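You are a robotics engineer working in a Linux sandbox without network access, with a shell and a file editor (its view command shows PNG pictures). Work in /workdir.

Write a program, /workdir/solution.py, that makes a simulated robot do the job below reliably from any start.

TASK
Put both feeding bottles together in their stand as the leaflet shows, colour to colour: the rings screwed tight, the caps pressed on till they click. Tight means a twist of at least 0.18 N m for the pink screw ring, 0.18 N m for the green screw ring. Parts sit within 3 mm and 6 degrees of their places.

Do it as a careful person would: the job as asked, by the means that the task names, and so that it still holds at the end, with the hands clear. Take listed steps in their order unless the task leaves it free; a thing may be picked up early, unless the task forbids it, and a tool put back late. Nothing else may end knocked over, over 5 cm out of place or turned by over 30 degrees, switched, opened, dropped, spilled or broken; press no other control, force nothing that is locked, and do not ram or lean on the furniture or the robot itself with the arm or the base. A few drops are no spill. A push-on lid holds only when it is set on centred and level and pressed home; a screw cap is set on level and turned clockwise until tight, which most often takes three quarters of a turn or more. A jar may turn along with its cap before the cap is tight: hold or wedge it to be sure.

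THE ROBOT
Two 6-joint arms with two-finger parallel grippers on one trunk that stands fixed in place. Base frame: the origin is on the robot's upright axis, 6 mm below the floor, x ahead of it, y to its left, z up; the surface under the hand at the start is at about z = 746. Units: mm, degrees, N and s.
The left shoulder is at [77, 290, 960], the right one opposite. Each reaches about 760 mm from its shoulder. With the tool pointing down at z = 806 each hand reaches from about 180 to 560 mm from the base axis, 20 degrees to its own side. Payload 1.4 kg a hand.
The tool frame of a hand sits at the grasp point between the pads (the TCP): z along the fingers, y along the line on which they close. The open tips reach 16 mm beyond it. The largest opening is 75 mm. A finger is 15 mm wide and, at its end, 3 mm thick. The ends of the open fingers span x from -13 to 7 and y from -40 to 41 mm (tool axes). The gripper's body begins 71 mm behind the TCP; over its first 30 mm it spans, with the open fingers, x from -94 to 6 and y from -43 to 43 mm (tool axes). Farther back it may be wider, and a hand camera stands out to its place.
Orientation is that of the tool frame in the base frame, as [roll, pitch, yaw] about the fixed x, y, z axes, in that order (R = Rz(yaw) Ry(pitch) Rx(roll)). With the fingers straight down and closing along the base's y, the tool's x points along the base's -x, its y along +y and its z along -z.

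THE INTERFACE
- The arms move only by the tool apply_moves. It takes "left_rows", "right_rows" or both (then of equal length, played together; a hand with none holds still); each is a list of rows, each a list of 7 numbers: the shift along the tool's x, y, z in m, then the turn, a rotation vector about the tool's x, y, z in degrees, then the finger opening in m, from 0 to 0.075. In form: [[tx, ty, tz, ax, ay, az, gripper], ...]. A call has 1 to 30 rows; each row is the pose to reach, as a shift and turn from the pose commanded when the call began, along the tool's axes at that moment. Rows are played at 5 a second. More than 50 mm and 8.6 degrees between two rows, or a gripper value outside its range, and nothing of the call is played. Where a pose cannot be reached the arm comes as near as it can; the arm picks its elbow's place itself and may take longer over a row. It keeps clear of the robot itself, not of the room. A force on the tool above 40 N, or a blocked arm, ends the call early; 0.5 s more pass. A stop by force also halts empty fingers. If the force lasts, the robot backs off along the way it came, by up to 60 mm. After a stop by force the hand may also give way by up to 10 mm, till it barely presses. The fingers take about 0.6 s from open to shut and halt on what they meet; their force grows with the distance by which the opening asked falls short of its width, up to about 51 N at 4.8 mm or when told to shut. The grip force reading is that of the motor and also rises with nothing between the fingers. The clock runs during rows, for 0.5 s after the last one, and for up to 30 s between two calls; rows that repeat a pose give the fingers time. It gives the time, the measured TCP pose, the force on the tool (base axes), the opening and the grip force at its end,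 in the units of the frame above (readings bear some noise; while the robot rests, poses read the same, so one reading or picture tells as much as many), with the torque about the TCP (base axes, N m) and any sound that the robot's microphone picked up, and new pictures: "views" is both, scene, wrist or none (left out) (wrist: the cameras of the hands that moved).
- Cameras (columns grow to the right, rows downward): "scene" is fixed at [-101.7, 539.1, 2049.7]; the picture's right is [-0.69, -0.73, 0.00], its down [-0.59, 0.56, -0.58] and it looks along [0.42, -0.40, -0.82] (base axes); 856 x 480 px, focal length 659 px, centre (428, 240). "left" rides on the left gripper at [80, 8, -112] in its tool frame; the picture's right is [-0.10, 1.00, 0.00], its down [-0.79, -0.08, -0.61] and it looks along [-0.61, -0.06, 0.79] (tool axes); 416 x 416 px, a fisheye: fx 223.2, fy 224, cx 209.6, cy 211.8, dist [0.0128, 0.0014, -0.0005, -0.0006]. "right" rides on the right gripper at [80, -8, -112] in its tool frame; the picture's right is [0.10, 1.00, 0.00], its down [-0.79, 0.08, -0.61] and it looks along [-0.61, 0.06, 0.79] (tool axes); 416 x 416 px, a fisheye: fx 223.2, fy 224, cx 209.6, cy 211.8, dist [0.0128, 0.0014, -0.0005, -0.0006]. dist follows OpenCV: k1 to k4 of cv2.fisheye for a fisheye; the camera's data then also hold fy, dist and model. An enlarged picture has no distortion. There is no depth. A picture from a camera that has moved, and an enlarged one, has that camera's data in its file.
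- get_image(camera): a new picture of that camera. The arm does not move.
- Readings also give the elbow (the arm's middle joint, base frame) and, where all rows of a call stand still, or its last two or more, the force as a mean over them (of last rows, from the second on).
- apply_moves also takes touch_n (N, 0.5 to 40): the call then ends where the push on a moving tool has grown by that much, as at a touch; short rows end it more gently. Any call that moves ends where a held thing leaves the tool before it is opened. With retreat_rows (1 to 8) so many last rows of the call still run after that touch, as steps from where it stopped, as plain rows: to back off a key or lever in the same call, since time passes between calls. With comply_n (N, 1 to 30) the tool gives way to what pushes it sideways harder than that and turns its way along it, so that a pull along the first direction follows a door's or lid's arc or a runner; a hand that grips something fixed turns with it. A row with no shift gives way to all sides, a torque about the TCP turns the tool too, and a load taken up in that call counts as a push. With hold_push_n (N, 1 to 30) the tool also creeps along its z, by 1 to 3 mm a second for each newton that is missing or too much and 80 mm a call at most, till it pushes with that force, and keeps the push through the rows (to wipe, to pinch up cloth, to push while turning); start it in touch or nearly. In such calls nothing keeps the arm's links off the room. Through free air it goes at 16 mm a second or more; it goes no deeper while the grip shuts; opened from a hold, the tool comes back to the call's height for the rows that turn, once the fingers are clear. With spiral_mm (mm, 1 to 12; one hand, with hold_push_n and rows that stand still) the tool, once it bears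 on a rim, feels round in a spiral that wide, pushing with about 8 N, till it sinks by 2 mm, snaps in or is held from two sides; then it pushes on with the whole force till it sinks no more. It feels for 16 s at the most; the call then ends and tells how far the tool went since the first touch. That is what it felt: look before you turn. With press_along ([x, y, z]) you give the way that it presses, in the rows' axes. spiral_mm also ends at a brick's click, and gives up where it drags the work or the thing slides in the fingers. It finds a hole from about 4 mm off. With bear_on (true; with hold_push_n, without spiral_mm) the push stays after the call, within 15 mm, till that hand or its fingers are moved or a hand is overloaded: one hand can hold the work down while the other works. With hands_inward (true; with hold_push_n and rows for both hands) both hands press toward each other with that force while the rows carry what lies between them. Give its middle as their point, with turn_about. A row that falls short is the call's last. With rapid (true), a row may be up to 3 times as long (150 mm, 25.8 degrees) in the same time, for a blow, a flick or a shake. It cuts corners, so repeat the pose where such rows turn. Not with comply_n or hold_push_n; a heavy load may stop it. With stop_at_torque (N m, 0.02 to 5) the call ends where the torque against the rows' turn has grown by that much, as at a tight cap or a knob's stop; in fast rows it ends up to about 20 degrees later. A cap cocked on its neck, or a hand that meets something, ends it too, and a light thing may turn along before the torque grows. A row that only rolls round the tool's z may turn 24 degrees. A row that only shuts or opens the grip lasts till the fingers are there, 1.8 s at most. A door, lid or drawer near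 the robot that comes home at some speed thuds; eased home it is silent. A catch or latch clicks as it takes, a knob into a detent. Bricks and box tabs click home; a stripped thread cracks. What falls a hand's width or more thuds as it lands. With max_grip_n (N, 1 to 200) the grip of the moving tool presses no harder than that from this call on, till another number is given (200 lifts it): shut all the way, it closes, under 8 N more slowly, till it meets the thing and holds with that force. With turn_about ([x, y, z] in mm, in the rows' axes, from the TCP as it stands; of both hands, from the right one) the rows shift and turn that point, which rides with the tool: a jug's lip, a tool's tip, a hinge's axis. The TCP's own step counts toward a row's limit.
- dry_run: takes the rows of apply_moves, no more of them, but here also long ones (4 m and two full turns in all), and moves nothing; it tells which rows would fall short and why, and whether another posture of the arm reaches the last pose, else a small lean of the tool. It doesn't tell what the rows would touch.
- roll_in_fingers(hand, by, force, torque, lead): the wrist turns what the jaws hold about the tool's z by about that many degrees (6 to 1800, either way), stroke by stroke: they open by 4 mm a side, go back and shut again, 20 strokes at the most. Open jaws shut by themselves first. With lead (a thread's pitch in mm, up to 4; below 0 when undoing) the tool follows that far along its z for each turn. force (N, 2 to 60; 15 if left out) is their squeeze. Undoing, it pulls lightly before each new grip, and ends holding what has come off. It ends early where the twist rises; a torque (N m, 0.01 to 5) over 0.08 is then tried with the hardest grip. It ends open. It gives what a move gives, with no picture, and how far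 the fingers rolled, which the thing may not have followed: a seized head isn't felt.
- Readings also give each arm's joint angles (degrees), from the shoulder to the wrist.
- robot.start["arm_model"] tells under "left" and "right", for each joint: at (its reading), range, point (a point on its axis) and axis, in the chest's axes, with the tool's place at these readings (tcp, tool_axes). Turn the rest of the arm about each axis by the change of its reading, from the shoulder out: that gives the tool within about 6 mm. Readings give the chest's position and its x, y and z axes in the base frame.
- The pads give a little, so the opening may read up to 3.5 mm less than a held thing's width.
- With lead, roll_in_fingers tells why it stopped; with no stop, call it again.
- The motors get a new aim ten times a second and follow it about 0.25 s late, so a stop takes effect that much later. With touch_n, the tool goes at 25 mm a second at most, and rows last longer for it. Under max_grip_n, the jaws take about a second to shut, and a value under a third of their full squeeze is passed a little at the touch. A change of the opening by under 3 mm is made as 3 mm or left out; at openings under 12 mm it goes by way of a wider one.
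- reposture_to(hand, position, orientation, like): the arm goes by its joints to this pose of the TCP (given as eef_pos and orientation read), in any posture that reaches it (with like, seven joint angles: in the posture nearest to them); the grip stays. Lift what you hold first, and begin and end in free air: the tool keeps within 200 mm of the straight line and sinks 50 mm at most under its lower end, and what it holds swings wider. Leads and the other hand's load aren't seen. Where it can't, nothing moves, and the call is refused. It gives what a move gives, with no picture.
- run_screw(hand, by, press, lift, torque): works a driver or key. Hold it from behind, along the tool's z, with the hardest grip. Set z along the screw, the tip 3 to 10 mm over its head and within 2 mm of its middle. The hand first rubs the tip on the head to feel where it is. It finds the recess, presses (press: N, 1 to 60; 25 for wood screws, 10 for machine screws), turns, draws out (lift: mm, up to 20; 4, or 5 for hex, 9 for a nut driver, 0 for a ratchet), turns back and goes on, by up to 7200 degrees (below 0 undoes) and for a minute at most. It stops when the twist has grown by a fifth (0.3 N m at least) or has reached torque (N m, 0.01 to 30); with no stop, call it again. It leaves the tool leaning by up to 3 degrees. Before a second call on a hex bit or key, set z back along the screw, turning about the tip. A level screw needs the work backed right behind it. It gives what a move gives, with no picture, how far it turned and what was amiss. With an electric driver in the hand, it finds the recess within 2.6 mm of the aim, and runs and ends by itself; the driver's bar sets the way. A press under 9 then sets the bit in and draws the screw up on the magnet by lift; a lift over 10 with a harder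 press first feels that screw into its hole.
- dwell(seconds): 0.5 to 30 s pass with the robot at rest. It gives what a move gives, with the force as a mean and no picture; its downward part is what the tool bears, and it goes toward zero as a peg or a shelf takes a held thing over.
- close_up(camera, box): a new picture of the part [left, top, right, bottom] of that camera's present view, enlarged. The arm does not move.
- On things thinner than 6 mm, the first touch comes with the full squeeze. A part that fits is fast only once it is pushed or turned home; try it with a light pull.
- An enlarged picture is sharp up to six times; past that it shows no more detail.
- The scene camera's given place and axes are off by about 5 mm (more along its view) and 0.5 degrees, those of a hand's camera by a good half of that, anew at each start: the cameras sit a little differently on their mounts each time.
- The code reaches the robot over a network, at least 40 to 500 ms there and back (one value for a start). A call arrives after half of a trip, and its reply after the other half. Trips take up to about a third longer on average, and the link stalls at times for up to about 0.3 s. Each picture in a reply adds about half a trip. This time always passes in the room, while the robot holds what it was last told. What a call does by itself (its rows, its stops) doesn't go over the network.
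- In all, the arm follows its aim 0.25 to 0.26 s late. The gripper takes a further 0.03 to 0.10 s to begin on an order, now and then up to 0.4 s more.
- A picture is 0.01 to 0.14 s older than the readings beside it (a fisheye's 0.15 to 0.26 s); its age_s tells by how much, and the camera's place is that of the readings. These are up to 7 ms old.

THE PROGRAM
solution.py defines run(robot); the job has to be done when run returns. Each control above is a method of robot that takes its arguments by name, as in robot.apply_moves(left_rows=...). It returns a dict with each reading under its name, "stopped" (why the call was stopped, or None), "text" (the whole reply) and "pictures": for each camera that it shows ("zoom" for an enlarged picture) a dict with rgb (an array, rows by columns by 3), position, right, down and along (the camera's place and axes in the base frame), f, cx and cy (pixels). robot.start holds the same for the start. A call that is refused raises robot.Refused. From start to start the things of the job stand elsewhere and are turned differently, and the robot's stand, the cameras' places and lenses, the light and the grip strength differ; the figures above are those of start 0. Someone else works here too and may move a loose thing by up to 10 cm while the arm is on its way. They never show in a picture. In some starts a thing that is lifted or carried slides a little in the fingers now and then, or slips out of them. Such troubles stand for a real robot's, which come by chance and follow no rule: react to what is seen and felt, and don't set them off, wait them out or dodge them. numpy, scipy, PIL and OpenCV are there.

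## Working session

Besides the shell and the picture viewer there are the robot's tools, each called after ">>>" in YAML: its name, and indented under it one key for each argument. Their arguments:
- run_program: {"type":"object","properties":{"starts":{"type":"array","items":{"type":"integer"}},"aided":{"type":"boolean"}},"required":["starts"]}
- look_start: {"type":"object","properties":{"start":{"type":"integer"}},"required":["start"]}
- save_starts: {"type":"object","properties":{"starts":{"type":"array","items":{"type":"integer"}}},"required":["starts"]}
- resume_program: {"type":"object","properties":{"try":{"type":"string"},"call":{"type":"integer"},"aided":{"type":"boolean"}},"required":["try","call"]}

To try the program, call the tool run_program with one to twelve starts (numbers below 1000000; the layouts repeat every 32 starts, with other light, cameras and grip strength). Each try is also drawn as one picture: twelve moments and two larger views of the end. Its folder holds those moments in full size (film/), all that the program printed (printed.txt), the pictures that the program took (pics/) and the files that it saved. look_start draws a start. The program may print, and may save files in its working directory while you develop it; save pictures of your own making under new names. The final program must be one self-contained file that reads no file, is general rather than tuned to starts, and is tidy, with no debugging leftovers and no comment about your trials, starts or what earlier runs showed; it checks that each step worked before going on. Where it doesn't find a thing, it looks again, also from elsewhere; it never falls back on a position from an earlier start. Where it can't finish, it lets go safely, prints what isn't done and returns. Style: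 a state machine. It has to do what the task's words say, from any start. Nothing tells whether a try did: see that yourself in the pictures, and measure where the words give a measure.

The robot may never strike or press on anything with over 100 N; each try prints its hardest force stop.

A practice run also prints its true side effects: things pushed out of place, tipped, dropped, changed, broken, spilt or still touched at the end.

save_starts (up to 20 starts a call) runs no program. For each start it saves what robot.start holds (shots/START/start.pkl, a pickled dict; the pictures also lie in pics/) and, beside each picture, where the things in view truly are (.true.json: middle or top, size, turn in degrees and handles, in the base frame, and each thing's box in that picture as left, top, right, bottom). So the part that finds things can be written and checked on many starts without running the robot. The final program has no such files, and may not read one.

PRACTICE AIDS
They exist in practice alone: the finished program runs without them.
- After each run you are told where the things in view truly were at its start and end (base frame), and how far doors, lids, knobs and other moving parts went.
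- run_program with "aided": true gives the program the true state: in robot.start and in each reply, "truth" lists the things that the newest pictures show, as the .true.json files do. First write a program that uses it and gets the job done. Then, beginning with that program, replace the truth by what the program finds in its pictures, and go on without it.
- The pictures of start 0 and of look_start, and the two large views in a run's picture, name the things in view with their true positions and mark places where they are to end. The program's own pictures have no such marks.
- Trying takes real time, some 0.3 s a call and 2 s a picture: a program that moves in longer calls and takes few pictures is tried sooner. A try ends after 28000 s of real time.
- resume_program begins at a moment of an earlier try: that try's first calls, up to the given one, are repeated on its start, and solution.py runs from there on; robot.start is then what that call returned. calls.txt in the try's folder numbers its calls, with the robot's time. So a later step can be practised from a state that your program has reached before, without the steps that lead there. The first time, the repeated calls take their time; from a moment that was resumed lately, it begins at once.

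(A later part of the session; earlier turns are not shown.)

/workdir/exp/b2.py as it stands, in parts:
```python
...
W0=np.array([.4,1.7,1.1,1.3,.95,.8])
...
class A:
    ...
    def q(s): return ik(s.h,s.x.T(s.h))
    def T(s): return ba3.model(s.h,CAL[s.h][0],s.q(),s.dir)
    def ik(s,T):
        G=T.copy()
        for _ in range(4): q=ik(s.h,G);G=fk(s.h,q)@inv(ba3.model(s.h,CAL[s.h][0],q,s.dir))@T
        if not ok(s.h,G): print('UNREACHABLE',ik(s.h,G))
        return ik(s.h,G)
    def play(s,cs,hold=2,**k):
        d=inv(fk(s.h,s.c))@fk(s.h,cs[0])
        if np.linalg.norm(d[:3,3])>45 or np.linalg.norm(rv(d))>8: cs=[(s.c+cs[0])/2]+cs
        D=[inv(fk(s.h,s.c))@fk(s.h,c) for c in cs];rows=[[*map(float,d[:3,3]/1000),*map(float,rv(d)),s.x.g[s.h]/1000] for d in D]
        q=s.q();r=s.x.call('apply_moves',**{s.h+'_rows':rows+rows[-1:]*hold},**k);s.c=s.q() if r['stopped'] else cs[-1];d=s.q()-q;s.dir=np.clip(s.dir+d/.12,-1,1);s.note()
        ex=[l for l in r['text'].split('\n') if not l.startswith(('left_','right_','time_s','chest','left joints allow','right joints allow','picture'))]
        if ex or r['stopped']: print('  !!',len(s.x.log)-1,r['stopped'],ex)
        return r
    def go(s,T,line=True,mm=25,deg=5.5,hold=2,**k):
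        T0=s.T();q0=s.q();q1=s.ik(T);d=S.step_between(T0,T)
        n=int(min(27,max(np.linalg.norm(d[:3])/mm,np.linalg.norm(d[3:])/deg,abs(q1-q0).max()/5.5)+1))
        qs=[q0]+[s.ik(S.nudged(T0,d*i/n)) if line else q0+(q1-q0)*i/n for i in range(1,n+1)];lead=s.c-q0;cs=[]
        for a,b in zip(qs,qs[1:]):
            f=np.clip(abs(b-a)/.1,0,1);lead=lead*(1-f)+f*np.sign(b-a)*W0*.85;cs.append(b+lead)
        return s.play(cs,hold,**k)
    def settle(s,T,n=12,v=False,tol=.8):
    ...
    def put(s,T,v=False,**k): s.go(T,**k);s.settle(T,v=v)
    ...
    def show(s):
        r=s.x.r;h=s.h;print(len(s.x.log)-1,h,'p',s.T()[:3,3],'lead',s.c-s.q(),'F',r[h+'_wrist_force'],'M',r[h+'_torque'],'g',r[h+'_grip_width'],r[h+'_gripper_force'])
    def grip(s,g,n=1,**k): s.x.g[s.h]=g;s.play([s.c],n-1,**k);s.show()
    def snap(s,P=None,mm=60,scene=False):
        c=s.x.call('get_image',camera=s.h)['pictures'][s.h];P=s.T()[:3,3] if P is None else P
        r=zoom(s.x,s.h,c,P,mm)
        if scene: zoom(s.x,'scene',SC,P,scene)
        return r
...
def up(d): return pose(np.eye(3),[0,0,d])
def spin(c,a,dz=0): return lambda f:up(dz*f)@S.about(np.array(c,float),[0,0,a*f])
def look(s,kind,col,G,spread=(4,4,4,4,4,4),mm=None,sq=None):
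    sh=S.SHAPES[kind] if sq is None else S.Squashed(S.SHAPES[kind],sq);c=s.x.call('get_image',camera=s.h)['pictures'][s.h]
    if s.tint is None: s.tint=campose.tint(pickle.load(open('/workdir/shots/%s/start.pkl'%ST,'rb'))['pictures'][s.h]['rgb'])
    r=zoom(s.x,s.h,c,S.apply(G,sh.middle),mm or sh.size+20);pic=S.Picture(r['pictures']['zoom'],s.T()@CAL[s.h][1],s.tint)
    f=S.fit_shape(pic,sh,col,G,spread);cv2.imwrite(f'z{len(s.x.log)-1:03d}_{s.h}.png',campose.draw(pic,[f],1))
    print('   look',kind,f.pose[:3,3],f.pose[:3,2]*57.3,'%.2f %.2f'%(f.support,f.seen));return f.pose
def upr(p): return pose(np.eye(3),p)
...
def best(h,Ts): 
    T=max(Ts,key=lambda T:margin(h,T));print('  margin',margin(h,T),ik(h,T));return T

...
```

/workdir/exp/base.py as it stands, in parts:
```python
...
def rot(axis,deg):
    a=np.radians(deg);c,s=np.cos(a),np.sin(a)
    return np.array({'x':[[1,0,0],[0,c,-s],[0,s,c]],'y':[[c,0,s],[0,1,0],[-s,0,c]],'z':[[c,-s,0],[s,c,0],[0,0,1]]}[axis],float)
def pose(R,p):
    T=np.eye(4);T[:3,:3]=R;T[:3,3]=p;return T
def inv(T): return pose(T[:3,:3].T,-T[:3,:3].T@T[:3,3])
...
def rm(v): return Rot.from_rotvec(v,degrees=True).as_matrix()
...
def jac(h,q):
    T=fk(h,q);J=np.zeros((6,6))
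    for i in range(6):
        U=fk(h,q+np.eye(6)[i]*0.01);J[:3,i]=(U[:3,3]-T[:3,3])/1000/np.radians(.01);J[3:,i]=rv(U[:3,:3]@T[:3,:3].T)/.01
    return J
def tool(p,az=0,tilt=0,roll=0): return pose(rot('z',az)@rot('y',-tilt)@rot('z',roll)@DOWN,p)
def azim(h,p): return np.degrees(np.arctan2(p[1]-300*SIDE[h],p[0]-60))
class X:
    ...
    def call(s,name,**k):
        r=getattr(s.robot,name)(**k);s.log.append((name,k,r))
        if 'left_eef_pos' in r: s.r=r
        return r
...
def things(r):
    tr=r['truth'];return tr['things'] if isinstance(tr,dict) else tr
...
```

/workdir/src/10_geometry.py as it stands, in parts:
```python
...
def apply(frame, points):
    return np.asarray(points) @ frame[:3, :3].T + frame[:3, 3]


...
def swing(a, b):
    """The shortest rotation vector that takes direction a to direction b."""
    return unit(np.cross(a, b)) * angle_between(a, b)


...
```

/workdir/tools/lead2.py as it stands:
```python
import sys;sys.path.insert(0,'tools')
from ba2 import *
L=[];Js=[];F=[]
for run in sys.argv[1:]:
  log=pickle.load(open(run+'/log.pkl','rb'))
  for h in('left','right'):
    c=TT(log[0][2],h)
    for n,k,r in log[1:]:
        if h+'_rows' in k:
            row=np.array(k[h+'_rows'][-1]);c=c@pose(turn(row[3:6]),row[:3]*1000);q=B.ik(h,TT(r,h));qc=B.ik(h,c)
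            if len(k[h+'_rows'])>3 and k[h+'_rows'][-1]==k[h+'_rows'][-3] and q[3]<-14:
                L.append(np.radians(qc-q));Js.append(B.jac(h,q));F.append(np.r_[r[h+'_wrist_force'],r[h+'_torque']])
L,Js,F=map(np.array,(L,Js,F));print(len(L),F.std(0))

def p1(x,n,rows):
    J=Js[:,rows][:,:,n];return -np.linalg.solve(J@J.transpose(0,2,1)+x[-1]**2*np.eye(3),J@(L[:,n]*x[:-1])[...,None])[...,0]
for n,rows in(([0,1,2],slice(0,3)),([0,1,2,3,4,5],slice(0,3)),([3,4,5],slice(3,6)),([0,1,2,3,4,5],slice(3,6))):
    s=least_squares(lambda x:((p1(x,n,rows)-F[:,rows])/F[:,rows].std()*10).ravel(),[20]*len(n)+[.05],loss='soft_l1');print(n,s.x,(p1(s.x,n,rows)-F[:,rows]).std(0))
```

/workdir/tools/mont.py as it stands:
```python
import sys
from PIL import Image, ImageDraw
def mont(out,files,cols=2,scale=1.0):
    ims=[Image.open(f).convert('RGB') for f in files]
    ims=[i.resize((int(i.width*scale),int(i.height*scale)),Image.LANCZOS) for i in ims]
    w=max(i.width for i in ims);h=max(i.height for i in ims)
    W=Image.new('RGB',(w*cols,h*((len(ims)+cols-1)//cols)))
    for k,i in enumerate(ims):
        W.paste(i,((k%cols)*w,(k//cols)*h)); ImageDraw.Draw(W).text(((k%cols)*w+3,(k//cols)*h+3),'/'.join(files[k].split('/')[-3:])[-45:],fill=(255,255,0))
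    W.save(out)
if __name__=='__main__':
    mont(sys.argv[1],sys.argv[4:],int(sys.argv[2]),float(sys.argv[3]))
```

```bash
cd /workdir && export OMP_NUM_THREADS=1 OPENBLAS_NUM_THREADS=1 && python3 - <<'E'
s=open('tools/lead2.py').read()
s=s[:s.index('def p1')]+'''
Jv=Js[:,:3];Jw=Js[:,3:]
def reg(name,Bm,Lm,y):
    A=-(Bm*Lm[:,None]).reshape(-1,Lm.shape[1]);p=np.linalg.lstsq(A,y.ravel(),rcond=None)[0];print(name,p,(A@p-y.ravel()).reshape(-1,3).std(0))
reg('own',Jv/(Jv**2).sum(1,keepdims=True),L,F[:,:3])
for lam in (0,.03,.06,.1):
  for n in(3,6):
    J=Jv[:,:,:n];reg('inv%d %.2f'%(n,lam),np.linalg.solve(J@J.transpose(0,2,1)+lam**2*np.eye(3),J),L[:,:n],F[:,:3])
reg('M',Jw[:,:,3:],L[:,3:],F[:,3:])
'''
open('tools/lead2.py','w').write(s)
E
python3 tools/lead2.py runs/007_start15;python3 tools/lead2.py runs/007_start4
```

```text
68 [5.76 3.79 2.62 0.1  0.1  0.08]
own [ 37.7   22.62 117.91  -7.96   1.24   0.74] [3.45 2.1  2.05]
inv3 0.00 [37.78 10.71 64.48] [2.93 1.62 3.04]
inv6 0.00 [ 46.87  29.1  186.75   2.89   6.08  43.81] [2.83 1.43 1.51]
inv3 0.03 [38.1  10.81 66.9 ] [2.93 1.61 3.  ]
inv6 0.03 [ 47.15  29.47 188.1    2.82   6.08  44.33] [2.83 1.43 1.51]
inv3 0.06 [39.05 11.14 73.98] [2.93 1.6  2.87]
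inv6 0.06 [ 47.98  30.59 192.1    2.59   6.11  45.93] [2.83 1.43 1.5 ]
inv3 0.10 [41.27 12.18 89.8 ] [2.94 1.58 2.6 ]
inv6 0.10 [ 49.93  33.19 201.33   2.06   6.18  49.85] [2.84 1.45 1.49]
M [5.61 5.73 5.67] [0.02 0.03 0.03]
68 [5.48 3.81 2.63 0.1  0.1  0.07]
own [ 29.03  15.81 106.5   -7.04  -2.28  -0.77] [3.5  2.4  1.66]
inv3 0.00 [27.98 14.63 60.62] [2.67 1.63 3.16]
inv6 0.00 [  34.62   28.72  169.43    1.61  -12.33 -106.21] [2.86 1.8  1.62]
inv3 0.03 [28.24 14.82 62.62] [2.69 1.64 3.12]
inv6 0.03 [  34.84   29.03  170.63    1.53  -12.44 -106.49] [2.86 1.8  1.62]
inv3 0.06 [29.   15.36 68.54] [2.72 1.67 3.01]
inv6 0.06 [  35.51   29.95  174.17    1.28  -12.76 -107.27] [2.87 1.81 1.6 ]
inv3 0.10 [30.78 16.67 82.09] [2.79 1.72 2.74]
inv6 0.10 [  37.09   32.09  182.31    0.72  -13.51 -108.83] [2.88 1.83 1.58]
M [5.52 5.98 5.17] [0.03 0.03 0.02]
```

```bash
cd /workdir && cat >> exp/b2.py <<'E'
KP=np.radians([80,80,80,10,10,10])
def work(s,Ts,w,hold=1,**k):
    qs=[s.q()]+[s.ik(T) for T in Ts];cs=[]
    for a,b in zip(qs,qs[1:]): cs.append(b+np.clip((b-a)/.3,-1,1)*W0*.7+jac(s.h,b).T@w/KP)
    s.play(cs,hold,**k);s.show()
def brief(x,*names):
    tr=things(x.r);print('      ',[(t['centre'],t['yaw'],t['tilt']) for n in names for t in tr if n in t['name']])
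E
cat > exp/e8.py <<'E'
def main(x):
    L,R=A(x,'left'),A(x,'right');z0=739;c=np.array([442.5,-52.3,0]);x.call('get_image',camera='right')
    H=R.T();a=0
    for st in range(3):
        for i in range(9):
            H[2,3]=R.T()[2,3];work(R,[spin(c,a-k*5)(1)@H for k in range(1,5)],[0,0,-(5,5,20)[st],0,0,0]);a-=20;brief(x,'green screw','green feed','stand')
        H[2,3]=R.T()[2,3];work(R,[R.T()],np.zeros(6));R.grip(70)
        if st<2:
            work(R,[spin(c,a+k*7.5)(1)@H for k in range(1,25)],np.zeros(6));a=0;R.settle(H);R.grip(0)
    R.snap()
E
cat exp/base.py exp/b2.py exp/e8.py > solution.py
```

```text
(no output)
```

>>> resume_program:
  try: "014_start15"
  call: 261
  aided: true

```text
start 15: the program ran to its end; ended at 404 s after 52 calls; force stops 0; side effects: none; picture: runs/015_start15/film.png
truly, at the start (base frame, mm): beech bottle stand middle [436.0, 1.0, 757.0], turned -83.0 degrees; pink feeding bottle middle [604.0, -166.0, 802.0], turned 75.0 degrees; blue vent tube middle [395.0, 283.0, 751.0], turned -159.0 degrees; amber teat middle [337.0, -11.0, 759.0], turned -175.0 degrees; green feeding bottle middle [572.0, 196.0, 802.0], turned 8.0 degrees; blue vent tube middle [370.0, 179.0, 751.0], turned -95.0 degrees; amber teat middle [533.0, 104.0, 759.0], turned -77.0 degrees; pink screw ring middle [277.0, 318.0, 751.0], turned 145.0 degrees; pink teat cap middle [518.0, -268.0, 764.0], turned 85.0 degrees; green screw ring middle [449.0, -185.0, 751.0], turned -64.0 degrees; green teat cap middle [562.0, -20.0, 764.0], turned 132.0 degrees; white draining block middle [504.0, 311.0, 757.0], turned -86.0 degrees
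truly, at the end (base frame, mm): beech bottle stand middle [437.0, 0.0, 757.0], turned -84.0 degrees; pink feeding bottle middle [604.0, -166.0, 802.0], turned 75.0 degrees; blue vent tube middle [441.0, -51.0, 831.0], turned -10.0 degrees; amber teat middle [337.0, -11.0, 759.0], turned -175.0 degrees; green feeding bottle middle [442.0, -51.0, 810.0], turned -83.0 degrees; blue vent tube middle [370.0, 179.0, 751.0], turned -95.0 degrees; amber teat middle [441.0, -51.0, 899.0], turned -88.0 degrees; pink screw ring middle [277.0, 318.0, 751.0], turned 145.0 degrees; pink teat cap middle [518.0, -268.0, 764.0], turned 85.0 degrees; green screw ring middle [442.0, -51.0, 873.0], turned -114.0 degrees; green teat cap middle [562.0, -20.0, 764.0], turned 132.0 degrees; white draining block middle [504.0, 311.0, 757.0], turned -86.0 degrees; leaflet middle [781.0, -10.0, 872.0], turned -87.0 degrees
2 -0.34  0.16] F [-0.1, 0.5, 0.8] M [-0.02, 0.08, -0.05] g 47.3 53.9
40 right p [441.74 -51.97 875.5 ] lead [-0.12  7.09  2.72  1.55  4.61 -1.43] F [-1.8, -2.6, 18.5] M [-0.01, 0.06, 0.11] g 47.3 54.2
       [([442.0, -51.0, 874.0], 46.0, 0), ([442.0, -51.0, 810.0], -80.0, 0), ([437.0, 0.0, 757.0], -84.0, 0)]
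41 right p [440.92 -50.79 874.96] lead [-0.18  7.56  2.6  -0.15  4.5  -1.55] F [-4.7, -4.5, 18.9] M [0.09, 0.2, 0.14] g 47.3 54.6
       [([441.0, -50.0, 874.0], 26.0, 0), ([441.0, -50.0, 810.0], -80.0, 0), ([437.0, 0.0, 757.0], -84.0, 0)]
42 right p [441.09 -51.96 874.84] lead [-0.4   7.65  2.34 -1.36  3.29 -1.11] F [-6.3, -5.2, 19.0] M [0.13, 0.04, 0.1] g 47.3 54.2
       [([441.0, -51.0, 874.0], 5.0, 0), ([442.0, -50.0, 810.0], -80.0, 0), ([437.0, 0.0, 757.0], -84.0, 0)]
43 right p [440.85 -52.45 874.64] lead [-0.38  7.62  2.2  -2.37  2.1  -1.51] F [-2.6, -2.4, 19.8] M [0.02, 0.06, 0.14] g 47.3 53.6
       [([442.0, -51.0, 873.0], -14.0, 0), ([442.0, -51.0, 810.0], -81.0, 0), ([437.0, 0.0, 757.0], -84.0, 0)]
44 right p [440.4  -51.96 874.61] lead [-0.38  7.39  2.34 -3.22  0.68 -1.28] F [-8.2, -5.0, 18.0] M [0.05, -0.1, 0.11] g 47.3 53.7
       [([442.0, -51.0, 873.0], -35.0, 0), ([442.0, -51.0, 810.0], -81.0, 0), ([437.0, 0.0, 757.0], -84.0, 0)]
45 right p [439.75 -52.61 874.29] lead [-0.35  5.71  3.43 -4.19 -0.79 -1.28] F [6.3, 3.9, 21.7] M [-0.05, 0.03, 0.12] g 47.3 54.3
       [([442.0, -51.0, 873.0], -55.0, 0), ([442.0, -51.0, 810.0], -82.0, 0), ([437.0, 0.0, 757.0], -84.0, 0)]
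46 right p [439.79 -52.29 874.29] lead [-0.35  5.04  3.97 -4.32 -2.22 -1.33] F [5.1, 3.1, 20.0] M [-0.08, 0.02, 0.11] g 47.3 54.0
       [([442.0, -51.0, 873.0], -74.0, 0), ([442.0, -51.0, 810.0], -82.0, 0), ([437.0, 0.0, 757.0], -84.0, 0)]
47 right p [439.52 -51.46 874.03] lead [-0.47  4.85  4.35 -3.57 -3.28 -1.27] F [5.3, 3.3, 20.6] M [-0.09, -0.03, 0.11] g 47.3 53.9
       [([442.0, -51.0, 873.0], -94.0, 0), ([442.0, -51.0, 810.0], -83.0, 0), ([437.0, 0.0, 757.0], -84.0, 0)]
48 right p [439.31 -51.05 873.9 ] lead [-0.39  5.01  4.22 -2.11 -4.07 -1.09] F [5.4, 3.5, 20.6] M [-0.06, 0.04, 0.09] g 47.3 54.0
       [([442.0, -51.0, 873.0], -114.0, 0), ([442.0, -51.0, 810.0], -83.0, 0), ([437.0, 0.0, 757.0], -84.0, 0)]
49 right p [439.95 -50.43 877.26] lead [-0.06  0.38  0.11 -0.19 -0.28  0.15] F [-9.4, -5.7, 0.3] M [0.05, -0.03, 0.0] g 47.3 53.8
50 right p [440.37 -50.36 877.65] lead [-0.14  0.37  0.2  -0.22 -0.19  0.13] F [-8.9, -5.4, -2.8] M [0.03, -0.06, 0.0] g 70.3 0.0
```

```bash
cd /workdir && grep -v UNREACH runs/015_start15/printed.txt | tr -s ' ' | sed 's/\.0,/,/g; s/\.0\]/]/g; s/right p//' | awk '/^ \[/{printf "%s",$0;next}{printf "\n%s",$0}' | cut -c1-260; grep -c UNREACH runs/015_start15/printed.txt
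```

```text
2  [443.75 -52.81 882.94] lead [-0.08 3.04 -0.42 1.28 1.31 -1.25] F [-6.6, -5.6, 3.3] M [-0.04, -0.03, 0.11] g 47.3 54.1 [([444, -53, 877], 45, 1), ([443, -51, 810], -55, 1), ([437, 0, 757], -84, 0)]
3  [442.1 -51.78 882.31] lead [-0.35 2.98 -0.48 0.91 1.79 -1.47] F [-8.1, -7.4, 2] M [-0.06, -0.05, 0.11] g 47.3 54.1 [([442, -52, 877], 25, 1), ([442, -51, 810], -56, 1), ([437, 0, 757], -84, 0)]
4  [441.86 -53.5 882.61] lead [-0.6 3.48 -1.19 0.95 1.29 -1.5 ] F [-10.1, -6.7, 1.6] M [-0.1, 0.02, 0.12] g 47.3 54.1 [([442, -53, 877], 5, 1), ([442, -52, 810], -58, 1), ([437, 0, 757], -84, 0)]
5  [442.08 -53.29 882.18] lead [-0.55 2.24 0.84 -0.62 0.88 -1.14] F [-10.9, -8.5, 1.6] M [-0.09, -0.07, 0.11] g 47.3 53.9 [([442, -53, 877], -15, 1), ([443, -52, 810], -59, 1), ([437, 0, 757], -84, 0)]
6  [441.33 -54.5 882.14] lead [-0.39 3.05 -0.62 -0.04 0.3 -1.08] F [-11.8, -8.1, 0.9] M [0.04, -0.01, 0.12] g 47.3 53.9 [([441, -54, 877], -35, 1), ([442, -53, 810], -60, 1), ([437, 0, 757], -84, 0)]
7  [441.4 -54.32 882.71] lead [-0.3 0.7 1.51 -1.76 -0.17 -1.26] F [6.9, 5.6, 7] M [-0.1, 0.08, 0.09] g 47.3 53.9 [([441, -53, 876], -55, 1), ([442, -53, 810], -61, 1), ([437, 0, 757], -84, 0)]
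8  [439.93 -53.67 881.85] lead [-0.35 0.48 1.36 -1.65 -0.53 -1.22] F [11, 7, 9.4] M [-0.11, 0.16, 0.1] g 47.3 53.9 [([440, -53, 876], -75, 1), ([442, -52, 810], -62, 1), ([437, 0, 757], -84, 0)]
9  [440.28 -52.77 881.65] lead [-0.3 -0.11 2.36 -2.14 -1.01 -1.26] F [10.2, 7.4, 8.3] M [-0.07, 0.17, 0.09] g 47.3 54.8 [([441, -52, 876], -95, 1), ([442, -52, 810], -62, 1), ([437, 0, 757], -84, 0)]
10  [440.17 -51.96 881.35] lead [-0.17 -0.07 2.26 -1.65 -1.42 -1.49] F [8.7, 4.7, 7.5] M [-0.01, 0.13, 0.12] g 47.3 53.7 [([441, -52, 876], -115, 1), ([442, -52, 810], -63, 1), ([437, 0, 757], -84, 0)]
11  [440.27 -51.77 881.66] lead [-0.04 0.01 0.05 -0.16 -0.16 0.24] F [-4, -1.4, 0.7] M [-0.02, -0.07, -0.08] g 47.3 54.2
12  [440.23 -51.82 881.73] lead [ 0.04 0.04 0. -0.11 -0.3 0.27] F [-1.8, -1, -0.4] M [0.01, -0.02, -0.03] g 70.3 0.1
13  [444.77 -58.36 874.97] lead [ 0.15 -2.01 0.69 -1.09 0.18 1.19] F [9.4, 6.8, 1] M [-0.07, 0.1, -0.08] g 70.3 0.1
20 settled 7 [ 0. 0.08 -0.46 -0.26 -0.21 -0.51]
21  [443.56 -52.67 881.33] lead [ 0.14 0.76 -0.03 0.19 0.23 0.08] F [-2.7, -1.6, 0.3] M [-0.04, -0.06, 0.02] g 47.3 53.7
22  [444.44 -53.39 880.93] lead [ 0.08 2.67 0.1 0.84 0.79 -1.47] F [-8.1, -6.3, 1.4] M [0.02, -0.07, 0.08] g 47.3 53.8 [([443, -52, 876], -135, 0), ([443, -52, 810], -68, 0), ([437, 0, 757], -84, 0)]
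23  [442.07 -51.02 880.79] lead [-0.25 2.88 -0.05 0.67 0.98 -1.29] F [-9.6, -7.1, 2.4] M [0.11, -0.01, 0.13] g 47.3 53.9 [([442, -50, 875], -155, 0), ([442, -50, 810], -75, 0), ([437, 0, 757], -84, 0)]
24  [441.69 -51.31 880.56] lead [-0.42 2.92 -0.19 0.49 0.52 -1.06] F [-12.1, -9, 1.9] M [0.09, -0.02, 0.1] g 47.3 53.6 [([442, -50, 875], -175, 0), ([442, -50, 810], -76, 0), ([437, 0, 757], -84, 0)]
25  [441.37 -52.09 880.48] lead [-0.47 3.12 -0.6 0.5 0.25 -1. ] F [-11.2, -8.6, 2] M [0.05, -0.06, 0.12] g 47.3 54.1 [([442, -50, 875], 165, 0), ([442, -50, 810], -76, 0), ([437, 0, 757], -84, 0)]
26  [441.35 -52.24 880.21] lead [-0.43 3.24 -0.97 0.51 -0.19 -1.34] F [-6.8, -3.8, 3.9] M [-0.06, 0.03, 0.09] g 47.3 54.6 [([442, -51, 875], 145, 1), ([442, -51, 810], -77, 0), ([437, 0, 757], -84, 0)]
27  [441.76 -52.56 880.74] lead [-0.35 0.97 1.09 -1.06 -0.5 -1.42] F [10.2, 7.2, 8.2] M [-0.03, 0.02, 0.12] g 47.3 54.2 [([442, -51, 875], 125, 1), ([442, -51, 810], -77, 1), ([437, 0, 757], -84, 0)]
28  [441.72 -52.46 879.94] lead [-0.29 -0.13 2.53 -2.09 -0.86 -1.28] F [10.9, 6.4, 7.7] M [-0.07, 0.05, 0.11] g 47.3 53.6 [([443, -51, 875], 105, 1), ([442, -51, 810], -78, 1), ([437, 0, 757], -84, 0)]
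29  [441.36 -52.11 879.9 ] lead [-0.33 -0.05 2.34 -1.82 -1.02 -1.35] F [9.5, 5.5, 7.9] M [-0.08, -0.01, 0.12] g 47.3 53.7 [([443, -52, 875], 85, 1), ([442, -51, 810], -79, 1), ([437, 0, 757], -84, 0)]
30  [440.85 -51.89 879.8 ] lead [-0.2 0.34 1.64 -0.98 -1.21 -1.38] F [9.8, 5.8, 7.1] M [-0.12, 0.06, 0.12] g 47.3 54.0 [([442, -52, 875], 65, 1), ([442, -51, 810], -79, 1), ([437, 0, 757], -84, 0)]
31  [440.78 -51.8 880.18] lead [-0. 0.05 -0. -0.06 -0.22 0.01] F [0.5, -0.2, 1.3] M [-0.09, -0.06, -0.03] g 47.3 54.2
32  [440.43 -52.04 880.1 ] lead [ 0.01 0.13 -0.17 0.03 -0.22 0. ] F [-3.4, -1.4, -0.2] M [0, -0.02, -0.01] g 70.3 0.0
33  [446. -58.41 874.89] lead [ 0.19 -2.39 1.64 -1.89 0.32 1.27] F [9.9, 7.3, 0.3] M [-0.12, 0.05, -0.07] g 70.3 0.0
38 settled 5 [ 0.11 -0.11 0.18 0.04 -0.19 0.01]
39  [444.51 -51.6 880.05] lead [ 0.17 0.45 0.15 -0.52 -0.34 0.16] F [-0.1, 0.5, 0.8] M [-0.02, 0.08, -0.05] g 47.3 53.9
40  [441.74 -51.97 875.5 ] lead [-0.12 7.09 2.72 1.55 4.61 -1.43] F [-1.8, -2.6, 18.5] M [-0.01, 0.06, 0.11] g 47.3 54.2 [([442, -51, 874], 46, 0), ([442, -51, 810], -80, 0), ([437, 0, 757], -84, 0)]
41  [440.92 -50.79 874.96] lead [-0.18 7.56 2.6 -0.15 4.5 -1.55] F [-4.7, -4.5, 18.9] M [0.09, 0.2, 0.14] g 47.3 54.6 [([441, -50, 874], 26, 0), ([441, -50, 810], -80, 0), ([437, 0, 757], -84, 0)]
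42  [441.09 -51.96 874.84] lead [-0.4 7.65 2.34 -1.36 3.29 -1.11] F [-6.3, -5.2, 19] M [0.13, 0.04, 0.1] g 47.3 54.2 [([441, -51, 874], 5, 0), ([442, -50, 810], -80, 0), ([437, 0, 757], -84, 0)]
43  [440.85 -52.45 874.64] lead [-0.38 7.62 2.2 -2.37 2.1 -1.51] F [-2.6, -2.4, 19.8] M [0.02, 0.06, 0.14] g 47.3 53.6 [([442, -51, 873], -14, 0), ([442, -51, 810], -81, 0), ([437, 0, 757], -84, 0)]
44  [440.4 -51.96 874.61] lead [-0.38 7.39 2.34 -3.22 0.68 -1.28] F [-8.2, -5, 18] M [0.05, -0.1, 0.11] g 47.3 53.7 [([442, -51, 873], -35, 0), ([442, -51, 810], -81, 0), ([437, 0, 757], -84, 0)]
45  [439.75 -52.61 874.29] lead [-0.35 5.71 3.43 -4.19 -0.79 -1.28] F [6.3, 3.9, 21.7] M [-0.05, 0.03, 0.12] g 47.3 54.3 [([442, -51, 873], -55, 0), ([442, -51, 810], -82, 0), ([437, 0, 757], -84, 0)]
46  [439.79 -52.29 874.29] lead [-0.35 5.04 3.97 -4.32 -2.22 -1.33] F [5.1, 3.1, 20] M [-0.08, 0.02, 0.11] g 47.3 54.0 [([442, -51, 873], -74, 0), ([442, -51, 810], -82, 0), ([437, 0, 757], -84, 0)]
47  [439.52 -51.46 874.03] lead [-0.47 4.85 4.35 -3.57 -3.28 -1.27] F [5.3, 3.3, 20.6] M [-0.09, -0.03, 0.11] g 47.3 53.9 [([442, -51, 873], -94, 0), ([442, -51, 810], -83, 0), ([437, 0, 757], -84, 0)]
48  [439.31 -51.05 873.9 ] lead [-0.39 5.01 4.22 -2.11 -4.07 -1.09] F [5.4, 3.5, 20.6] M [-0.06, 0.04, 0.09] g 47.3 54.0 [([442, -51, 873], -114, 0), ([442, -51, 810], -83, 0), ([437, 0, 757], -84, 0)]
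49  [439.95 -50.43 877.26] lead [-0.06 0.38 0.11 -0.19 -0.28 0.15] F [-9.4, -5.7, 0.3] M [0.05, -0.03, 0] g 47.3 53.8
50  [440.37 -50.36 877.65] lead [-0.14 0.37 0.2 -0.22 -0.19 0.13] F [-8.9, -5.4, -2.8] M [0.03, -0.06, 0] g 70.3 0.0
0
```

```bash
cd /workdir && cat > exp/e9.py <<'E'
def main(x):
    L,R=A(x,'left'),A(x,'right');z0=739;c=np.array([441.7,-51,0]);x.call('get_image',camera='right')
    H=spin(c,180)(1)@R.T();H[2,3]=878;a=-180
    for st in range(2):
        work(R,[spin(c,a+k*7.5)(1)@H for k in range(1,25)],np.zeros(6));a=0;H[2,3]=877;R.settle(H);R.grip(0)
        for i in range(12):
            f=20 if st==0 else (5,5,10,10,15,15,20,20,25,25,30,30)[i]
            H[2,3]=R.T()[2,3];work(R,[spin(c,a-k*3)(1)@H for k in range(1,6)],[0,0,-f,0,0,0],hold=3);a-=15;brief(x,'green screw','green feed','stand')
        H[2,3]=R.T()[2,3];work(R,[R.T()],np.zeros(6));R.grip(70)
    R.snap()
E
cat exp/base.py exp/b2.py exp/e9.py > solution.py
cat > tools/pr.sh <<'E'
grep -v UNREACH $1/printed.txt | tr -s ' ' | sed 's/\.0,/,/g; s/\.0\]/]/g; s/right p//' | awk '/^ \[/{printf "%s",$0;next}{printf "\n%s",$0}' | cut -c1-260
E
```

```text
(no output)
```

>>> resume_program:
  try: "015_start15"
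  call: 311
  aided: true

```text
start 15: the program ran to its end; ended at 485 s after 42 calls; force stops 0; side effects: none; picture: runs/016_start15/film.png
truly, at the start (base frame, mm): beech bottle stand middle [436.0, 1.0, 757.0], turned -83.0 degrees; pink feeding bottle middle [604.0, -166.0, 802.0], turned 75.0 degrees; blue vent tube middle [395.0, 283.0, 751.0], turned -159.0 degrees; amber teat middle [337.0, -11.0, 759.0], turned -175.0 degrees; green feeding bottle middle [572.0, 196.0, 802.0], turned 8.0 degrees; blue vent tube middle [370.0, 179.0, 751.0], turned -95.0 degrees; amber teat middle [533.0, 104.0, 759.0], turned -77.0 degrees; pink screw ring middle [277.0, 318.0, 751.0], turned 145.0 degrees; pink teat cap middle [518.0, -268.0, 764.0], turned 85.0 degrees; green screw ring middle [449.0, -185.0, 751.0], turned -64.0 degrees; green teat cap middle [562.0, -20.0, 764.0], turned 132.0 degrees; white draining block middle [504.0, 311.0, 757.0], turned -86.0 degrees
truly, at the end (base frame, mm): beech bottle stand middle [437.0, 0.0, 757.0], turned -85.0 degrees; pink feeding bottle middle [604.0, -166.0, 802.0], turned 75.0 degrees; blue vent tube middle [442.0, -52.0, 831.0], turned 89.0 degrees; amber teat middle [337.0, -11.0, 759.0], turned -175.0 degrees; green feeding bottle middle [442.0, -51.0, 810.0], turned 17.0 degrees; blue vent tube middle [370.0, 179.0, 751.0], turned -95.0 degrees; amber teat middle [442.0, -52.0, 899.0], turned 10.0 degrees; pink screw ring middle [277.0, 318.0, 751.0], turned 145.0 degrees; pink teat cap middle [518.0, -268.0, 764.0], turned 85.0 degrees; green screw ring middle [442.0, -51.0, 872.0], turned -110.0 degrees; green teat cap middle [562.0, -20.0, 764.0], turned 132.0 degrees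; white draining block middle [504.0, 311.0, 757.0], turned -86.0 degrees; leaflet middle [781.0, -10.0, 872.0], turned -87.0 degrees
, 1), ([442.0, -50.0, 810.0], 147.0, 1), ([437.0, 0.0, 757.0], -84.0, 0)]
30 right p [442.53 -49.15 874.77] lead [-0.51  4.2   1.15 -0.01  2.14 -1.48] F [-7.6, -5.7, 8.0] M [-0.02, -0.09, 0.1] g 47.3 53.9
       [([443.0, -50.0, 872.0], 7.0, 0), ([442.0, -50.0, 810.0], 131.0, 0), ([437.0, 0.0, 757.0], -84.0, 0)]
31 right p [442.46 -49.59 873.55] lead [-0.53  5.76  1.72 -0.95  2.55 -1.63] F [-7.4, -3.2, 17.4] M [-0.2, -0.02, 0.19] g 47.2 53.7
       [([443.0, -51.0, 872.0], -8.0, 0), ([442.0, -51.0, 810.0], 117.0, 0), ([437.0, 0.0, 757.0], -84.0, 0)]
32 right p [442.55 -50.89 873.74] lead [-0.45  5.84  1.59 -1.73  1.93 -1.52] F [-1.4, -2.0, 14.3] M [-0.2, 0.1, 0.15] g 47.2 53.4
       [([443.0, -52.0, 872.0], -23.0, 0), ([443.0, -52.0, 810.0], 102.0, 0), ([437.0, 0.0, 757.0], -84.0, 0)]
33 right p [442.52 -51.26 873.04] lead [-0.41  6.48  2.84 -3.36  1.35 -1.57] F [-2.5, -1.2, 17.4] M [-0.12, 0.11, 0.18] g 47.2 53.6
       [([442.0, -52.0, 872.0], -38.0, 0), ([443.0, -52.0, 810.0], 87.0, 0), ([437.0, 0.0, 757.0], -84.0, 0)]
34 right p [441.56 -52.03 872.41] lead [-0.41  5.87  3.6  -3.76  0.18 -2.04] F [2.4, 2.6, 22.2] M [-0.18, 0.19, 0.23] g 47.2 53.2
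       [([442.0, -52.0, 872.0], -52.0, 0), ([442.0, -52.0, 810.0], 73.0, 0), ([437.0, 0.0, 757.0], -84.0, 0)]
35 right p [442.37 -52.89 871.41] lead [-0.28  6.81  4.35 -4.48 -1.08 -2.03] F [0.1, 0.2, 22.5] M [-0.2, 0.05, 0.23] g 47.2 53.1
       [([443.0, -52.0, 872.0], -67.0, 0), ([443.0, -52.0, 810.0], 58.0, 0), ([437.0, 0.0, 757.0], -84.0, 0)]
36 right p [441.95 -52.91 871.44] lead [-0.31  6.82  4.67 -4.08 -2.09 -1.73] F [0.5, -0.4, 20.5] M [-0.15, 0.25, 0.22] g 47.2 53.7
       [([442.0, -52.0, 872.0], -82.0, 0), ([443.0, -52.0, 810.0], 43.0, 0), ([437.0, 0.0, 757.0], -85.0, 0)]
37 right p [439.68 -54.37 869.46] lead [-0.27  8.49  4.93 -3.48 -3.89 -1.95] F [0.6, 0.5, 25.0] M [-0.19, 0.25, 0.26] g 47.2 54.1
       [([442.0, -53.0, 872.0], -97.0, 0), ([442.0, -52.0, 810.0], 30.0, 0), ([437.0, 0.0, 757.0], -85.0, 0)]
38 right p [438.53 -54.93 869.33] lead [-0.18  8.89  4.83 -2.07 -4.89 -2.05] F [3.4, 1.2, 27.6] M [-0.16, 0.29, 0.33] g 47.2 53.3
       [([441.0, -53.0, 872.0], -112.0, 1), ([442.0, -53.0, 810.0], 15.0, 1), ([437.0, 0.0, 757.0], -85.0, 0)]
39 right p [441.2  -53.39 875.59] lead [-0.16  0.48  0.62 -0.32 -0.22  0.22] F [-1.4, -2.4, 2.3] M [0.01, -0.03, 0.03] g 47.2 53.9
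40 right p [440.82 -53.42 875.66] lead [-0.14  0.57  0.47 -0.18 -0.27  0.29] F [-0.1, -1.2, 0.8] M [0.02, 0.02, 0.01] g 70.2 0.1
```

```bash
cd /workdir && sh tools/pr.sh runs/016_start15 | sed 's/lead \[.* \([^ ]\+\) \?\] F/l6 \1 F/; s/g 47.3 5...//'
```

```text
2  [441.96 -57.14 871.85] l6 1.47 F [8.5, 7.8, 0.6] M [-0.09, 0.09, -0.08] g 70.3 0.1
3 settled 1 [-0.12 -0.28 0.6 0.06 -0.06 -0.14]
4  [443.26 -51. 876.66] l6 0.31 F [1.3, 0.3, 0.1] M [-0.02, 0.03, -0.02] g 47.4 54.2
5  [440.94 -51.06 872.76] l6 -1.12 F [-3.9, -4.7, 18.1] M [-0.02, -0.08, 0.06] g 47.4 53.7 [([442, -51, 873], -129, 0), ([442, -51, 810], -84, 0), ([437, 0, 757], -84, 0)]
6  [440.82 -49.64 872.21] l6 -1.35 F [-4.9, -4.3, 18.8] M [0.13, 0.08, 0.1] g 47.4 53.8 [([441, -51, 873], -144, 0), ([442, -51, 810], -84, 0), ([437, 0, 757], -84, 0)]
7  [441.25 -50. 872.21] l6 -1.2 F [-5.3, -5, 20.4] M [0.16, 0.05, 0.1] g 47.4 53.5 [([441, -51, 872], -159, 0), ([442, -51, 810], -85, 0), ([437, 0, 757], -84, 0)]
8  [440.81 -50.74 872.25] l6 -1.37 F [-6.2, -4.5, 19.5] M [0.06, 0.12, 0.09] g 47.4 53.7 [([441, -51, 872], -174, 0), ([441, -51, 810], -85, 0), ([437, 0, 757], -84, 0)]
9  [440.72 -50.44 872.18] l6 -1.24 F [2.4, 2.7, 21.9] M [0.08, 0.17, 0.09] g 47.4 53.8 [([441, -51, 872], 171, 0), ([441, -51, 810], -86, 0), ([437, 0, 757], -84, 0)]
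10  [440.78 -50.54 872.15] l6 -1.46 F [-2.9, -2.1, 21.6] M [0.08, 0, 0.16] g 47.4 53.9 [([441, -51, 872], 156, 0), ([441, -51, 810], -88, 0), ([437, 0, 757], -84, 0)]
11  [439.78 -50.7 872.56] l6 -1.67 F [1.9, 1.5, 18.8] M [-0.04, 0.17, 0.22] g 47.4 53.6 [([441, -51, 872], 141, 0), ([441, -51, 810], -98, 0), ([437, 0, 757], -84, 0)]
12  [439.82 -52.77 871.76] l6 -1.81 F [3.6, 2.1, 21.6] M [-0.08, 0.18, 0.2] g 47.4 53.8 [([441, -52, 872], 126, 0), ([441, -52, 810], -112, 0), ([437, 0, 757], -84, 0)]
13  [440.22 -52.75 872.1 ] l6 -1.61 F [2.1, 1.2, 16.7] M [0.04, 0.27, 0.15] g 47.4 53.8 [([441, -52, 872], 112, 0), ([442, -52, 810], -126, 0), ([437, 0, 757], -84, 0)]
14  [441. -52.77 871.65] l6 -1.58 F [3.2, 2.4, 15.5] M [-0.04, 0.13, 0.18] g 47.4 53.8 [([442, -52, 872], 96, 0), ([442, -52, 810], -140, 0), ([437, 0, 757], -84, 0)]
15  [440.29 -52.18 871.98] l6 -1.45 F [3.8, 2, 17.8] M [-0.21, 0.2, 0.2] g 47.4 54.3 [([442, -52, 872], 82, 0), ([442, -52, 810], -154, 0), ([437, 0, 757], -84, 0)]
16  [439.83 -52.55 871.82] l6 -1.65 F [4.5, 0.8, 19.8] M [-0.14, 0.34, 0.23] g 47.4 54.1 [([441, -52, 872], 67, 0), ([442, -53, 810], -168, 0), ([437, 0, 757], -84, 0)]
17  [440.46 -52.06 875.21] l6 0.18 F [0.3, 0.7, 1.5] M [-0.08, 0.07, -0.09] g 47.4 53.7
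18  [440.3 -52.32 875.29] l6 0.15 F [3.4, 2.8, 1.7] M [-0.04, 0.08, 0.01] g 70.4 0.1
19  [443.81 -58.61 865.8 ] l6 1.31 F [8.1, 7.1, -0.5] M [-0.09, 0.09, -0.11] g 70.4 0.0
25 settled 6 [ 0.4 0.04 0.16 -0.49 0.51 -0.53]
26  [442.63 -51.58 876.93] l6 0.23 F [-1.8, -1.2, 0.5] M [-0.01, 0, -0.02] 
27  [443.59 -50.64 876.62] l6 -1.06 F [-7.1, -6.7, 3.1] M [0, -0.05, 0.12]  [([444, -50, 873], 51, 1), ([443, -50, 810], 176, 1), ([437, 0, 757], -84, 0)]
28  [442.27 -50.11 876.16] l6 -1.3 F [-8.3, -8.5, 2.1] M [0.11, -0.17, 0.08]  [([443, -51, 872], 37, 1), ([442, -51, 810], 161, 1), ([437, 0, 757], -84, 0)]
29  [441.88 -48.99 874.93] l6 -1.46 F [-5.9, -4.9, 6.9] M [-0.01, -0.15, 0.1]  [([443, -50, 872], 22, 1), ([442, -50, 810], 147, 1), ([437, 0, 757], -84, 0)]
30  [442.53 -49.15 874.77] l6 -1.48 F [-7.6, -5.7, 8] M [-0.02, -0.09, 0.1]  [([443, -50, 872], 7, 0), ([442, -50, 810], 131, 0), ([437, 0, 757], -84, 0)]
31  [442.46 -49.59 873.55] l6 -1.63 F [-7.4, -3.2, 17.4] M [-0.2, -0.02, 0.19] g 47.2 53.7 [([443, -51, 872], -8, 0), ([442, -51, 810], 117, 0), ([437, 0, 757], -84, 0)]
32  [442.55 -50.89 873.74] l6 -1.52 F [-1.4, -2, 14.3] M [-0.2, 0.1, 0.15] g 47.2 53.4 [([443, -52, 872], -23, 0), ([443, -52, 810], 102, 0), ([437, 0, 757], -84, 0)]
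33  [442.52 -51.26 873.04] l6 -1.57 F [-2.5, -1.2, 17.4] M [-0.12, 0.11, 0.18] g 47.2 53.6 [([442, -52, 872], -38, 0), ([443, -52, 810], 87, 0), ([437, 0, 757], -84, 0)]
34  [441.56 -52.03 872.41] l6 -2.04 F [2.4, 2.6, 22.2] M [-0.18, 0.19, 0.23] g 47.2 53.2 [([442, -52, 872], -52, 0), ([442, -52, 810], 73, 0), ([437, 0, 757], -84, 0)]
35  [442.37 -52.89 871.41] l6 -2.03 F [0.1, 0.2, 22.5] M [-0.2, 0.05, 0.23] g 47.2 53.1 [([443, -52, 872], -67, 0), ([443, -52, 810], 58, 0), ([437, 0, 757], -84, 0)]
36  [441.95 -52.91 871.44] l6 -1.73 F [0.5, -0.4, 20.5] M [-0.15, 0.25, 0.22] g 47.2 53.7 [([442, -52, 872], -82, 0), ([443, -52, 810], 43, 0), ([437, 0, 757], -85, 0)]
37  [439.68 -54.37 869.46] l6 -1.95 F [0.6, 0.5, 25] M [-0.19, 0.25, 0.26] g 47.2 54.1 [([442, -53, 872], -97, 0), ([442, -52, 810], 30, 0), ([437, 0, 757], -85, 0)]
38  [438.53 -54.93 869.33] l6 -2.05 F [3.4, 1.2, 27.6] M [-0.16, 0.29, 0.33] g 47.2 53.3 [([441, -53, 872], -112, 1), ([442, -53, 810], 15, 1), ([437, 0, 757], -85, 0)]
39  [441.2 -53.39 875.59] l6 0.22 F [-1.4, -2.4, 2.3] M [0.01, -0.03, 0.03] g 47.2 53.9
40  [440.82 -53.42 875.66] l6 0.29 F [-0.1, -1.2, 0.8] M [0.02, 0.02, 0.01] g 70.2 0.1
```

```bash
cd /workdir && cat > exp/e10.py <<'E'
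def main(x):
    L,R=A(x,'left'),A(x,'right');z0=739;c=np.array([441.7,-51,0]);x.call('get_image',camera='right')
    H=R.T();a=0
    for s in (0,0,2,2,2,4,4,4,4,6,6,6,6,8,8,8):
        T=R.T();c=S.apply(T,[0,0,0]);work(R,[spin(c,-k*2.5)(1)@pose(rm(S.swing(T[:3,2],H[:3,2]))@T[:3,:3],c) for k in range(1,5)],[-.1*s,s,-26,0,0,0],hold=3);brief(x,'green screw','green feed','stand')
    work(R,[R.T()],np.zeros(6));R.grip(70);R.go(up(70)@R.T());R.snap([442,-51,880]);brief(x,'green screw','green feed','stand')
    tr=[t for t in things(x.r) if 'green screw' in t['name']][0]['centre'];seat=np.array(tr)+[0,0,4.5]
    t=np.array([562,-20,z0]);g=tool([0,0,28],0,35)
    G=best('right',[pose(rot('z',azim('right',t)),t)@g]);R.go(up(190)@G,line=False);R.put(up(50)@G);P=look(R,'cap','green',upr(t));G[:3,3]+=P[:3,3]-t;R.put(G);R.snap()
    R.grip(0);R.go(up(190)@G);P=look(R,'cap','green',R.T()@inv(g));g=inv(P)@R.T()
    H=best('right',[pose(rot('z',y),seat)@g for y in range(0,360,5)])
    R.put(up(50)@H,line=False);P=look(R,'ring','green',upr(seat-[0,0,16.2]),(2,2,2,1,1,1))
    R.put(up(14)@H);R.snap(seat)
    for d in (8,2): R.go(up(d)@H,mm=3);R.show();brief(x,'green teat','green screw','green feed')
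    for f in (4,8,12,16,20,24,28,32): work(R,[R.T()],[0,0,-f,0,0,0]);brief(x,'green teat','green screw','green feed')
    R.snap(seat);work(R,[R.T()],[0,0,0,0,0,0]);R.grip(70);R.go(up(60)@R.T());R.snap(seat,90);brief(x,'green teat','green screw','green feed')
E
cat exp/base.py exp/b2.py exp/e10.py > solution.py
```

```text
(no output)
```

>>> resume_program:
  try: "016_start15"
  call: 337
  aided: true

```text
start 15: the program crashed; ended at 457 s after 2 calls; force stops 0; side effects: feed collar green is still touched; picture: runs/017_start15/film.png
truly, at the start (base frame, mm): beech bottle stand middle [436.0, 1.0, 757.0], turned -83.0 degrees; pink feeding bottle middle [604.0, -166.0, 802.0], turned 75.0 degrees; blue vent tube middle [395.0, 283.0, 751.0], turned -159.0 degrees; amber teat middle [337.0, -11.0, 759.0], turned -175.0 degrees; green feeding bottle middle [572.0, 196.0, 802.0], turned 8.0 degrees; blue vent tube middle [370.0, 179.0, 751.0], turned -95.0 degrees; amber teat middle [533.0, 104.0, 759.0], turned -77.0 degrees; pink screw ring middle [277.0, 318.0, 751.0], turned 145.0 degrees; pink teat cap middle [518.0, -268.0, 764.0], turned 85.0 degrees; green screw ring middle [449.0, -185.0, 751.0], turned -64.0 degrees; green teat cap middle [562.0, -20.0, 764.0], turned 132.0 degrees; white draining block middle [504.0, 311.0, 757.0], turned -86.0 degrees
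truly, at the end (base frame, mm): beech bottle stand middle [437.0, 0.0, 757.0], turned -84.0 degrees; pink feeding bottle middle [604.0, -166.0, 802.0], turned 75.0 degrees; blue vent tube middle [442.0, -52.0, 831.0], turned -96.0 degrees; amber teat middle [337.0, -11.0, 759.0], turned -175.0 degrees; green feeding bottle middle [442.0, -52.0, 810.0], turned -169.0 degrees; blue vent tube middle [370.0, 179.0, 751.0], turned -95.0 degrees; amber teat middle [443.0, -51.0, 899.0], turned -175.0 degrees; pink screw ring middle [277.0, 318.0, 751.0], turned 145.0 degrees; pink teat cap middle [518.0, -268.0, 764.0], turned 85.0 degrees; green screw ring middle [443.0, -52.0, 873.0], turned 66.0 degrees; green teat cap middle [562.0, -20.0, 764.0], turned 132.0 degrees; white draining block middle [504.0, 311.0, 757.0], turned -86.0 degrees; leaflet middle [781.0, -10.0, 872.0], turned -87.0 degrees
Traceback (most recent call last):
  File "solution.py", line 65, in run
    try: main(x)
         ~~~~^^^
  File "solution.py", line 190, in main
    T=R.T();c=S.apply(T,[0,0,0]);work(R,[spin(c,-k*2.5)(1)@pose(rm(S.swing(T[:3,2],H[:3,2]))@T[:3,:3],c) for k in range(1,5)],[-.1*s,s,-26,0,0,0],hold=3);brief(x,'green screw','green feed','stand')
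                                 ~~~~^^^^^^^^^^^^^^^^^^^^^^^^^^^^^^^^^^^^^^^^^^^^^^^^^^^^^^^^^^^^^^^^^^^^^^^^^^^^^^^^^^^^^^^^^^^^^^^^^^^^^^^^^^^^^^^^^^^^
  File "solution.py", line 183, in work
    s.play(cs,hold,**k);s.show()
    ~~~~~~^^^^^^^^^^^^^
  File "solution.py", line 117, in play
    q=s.q();r=s.x.call('apply_moves',**{s.h+'_rows':rows+rows[-1:]*hold},**k);s.c=s.q() if r['stopped'] else cs[-1];d=s.q()-q;s.dir=np.clip(s.dir+d/.12,-1,1);s.note()
              ~~~~~~~~^^^^^^^^^^^^^^^^^^^^^^^^^^^^^^^^^^^^^^^^^^^^^^^^^^^^^^^
  File "solution.py", line 45, in call
    r=getattr(s.robot,name)(**k);s.log.append((name,k,r))
Refused: row 1 steps farther than a row can; nothing moved
```

```bash
cd /workdir && sh tools/pr.sh runs/017_start15 | sed 's/lead \[.* \([^ ]\+\) *\] F/l6 \1 F/; s/g 47.. 5...//' | head -34; rm -f view/a.png; python3 tools/mont.py view/a.png 4 0.8 runs/017_start15/z*t.png
```

```text
Traceback (most recent call last):
 File "solution.py", line 65, in run
 try: main(x)
 ~~~~^^^
 File "solution.py", line 190, in main
 T=R.T();c=S.apply(T,[0,0,0]);work(R,[spin(c,-k*2.5)(1)@pose(rm(S.swing(T[:3,2],H[:3,2]))@T[:3,:3],c) for k in range(1,5)],[-.1*s,s,-26,0,0,0],hold=3);brief(x,'green screw','green feed','stand')
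 ~~~~^^^^^^^^^^^^^^^^^^^^^^^^^^^^^^^^^^^^^^^^^^^^^^^^^^^^^^^^^^^^^^^^^^^^^^^^^^^^^^^^^^^^^^^^^^^^^^^^^^^^^^^^^^^^^^^^^^^^
 File "solution.py", line 183, in work
 s.play(cs,hold,**k);s.show()
 ~~~~~~^^^^^^^^^^^^^
 File "solution.py", line 117, in play
 q=s.q();r=s.x.call('apply_moves',**{s.h+'_rows':rows+rows[-1:]*hold},**k);s.c=s.q() if r['stopped'] else cs[-1];d=s.q()-q;s.dir=np.clip(s.dir+d/.12,-1,1);s.note()
 ~~~~~~~~^^^^^^^^^^^^^^^^^^^^^^^^^^^^^^^^^^^^^^^^^^^^^^^^^^^^^^^
 File "solution.py", line 45, in call
 r=getattr(s.robot,name)(**k);s.log.append((name,k,r))
Refused: row 1 steps farther than a row can; nothing movedTraceback (most recent call last):
  File "/workdir/tools/mont.py", line 12, in <module>
    mont(sys.argv[1],sys.argv[4:],int(sys.argv[2]),float(sys.argv[3]))
    ~~~~^^^^^^^^^^^^^^^^^^^^^^^^^^^^^^^^^^^^^^^^^^^^^^^^^^^^^^^^^^^^^^
  File "/workdir/tools/mont.py", line 4, in mont
    ims=[Image.open(f).convert('RGB') for f in files]
         ~~~~~~~~~~^^^
    fp = builtins.open(filename, "rb")
FileNotFoundError: [Errno 2] No such file or directory: 'runs/017_start15/z*t.png'
```

View /workdir/view/a.png

```text
The path /workdir/view/a.png does not exist. Please provide a valid path.
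```

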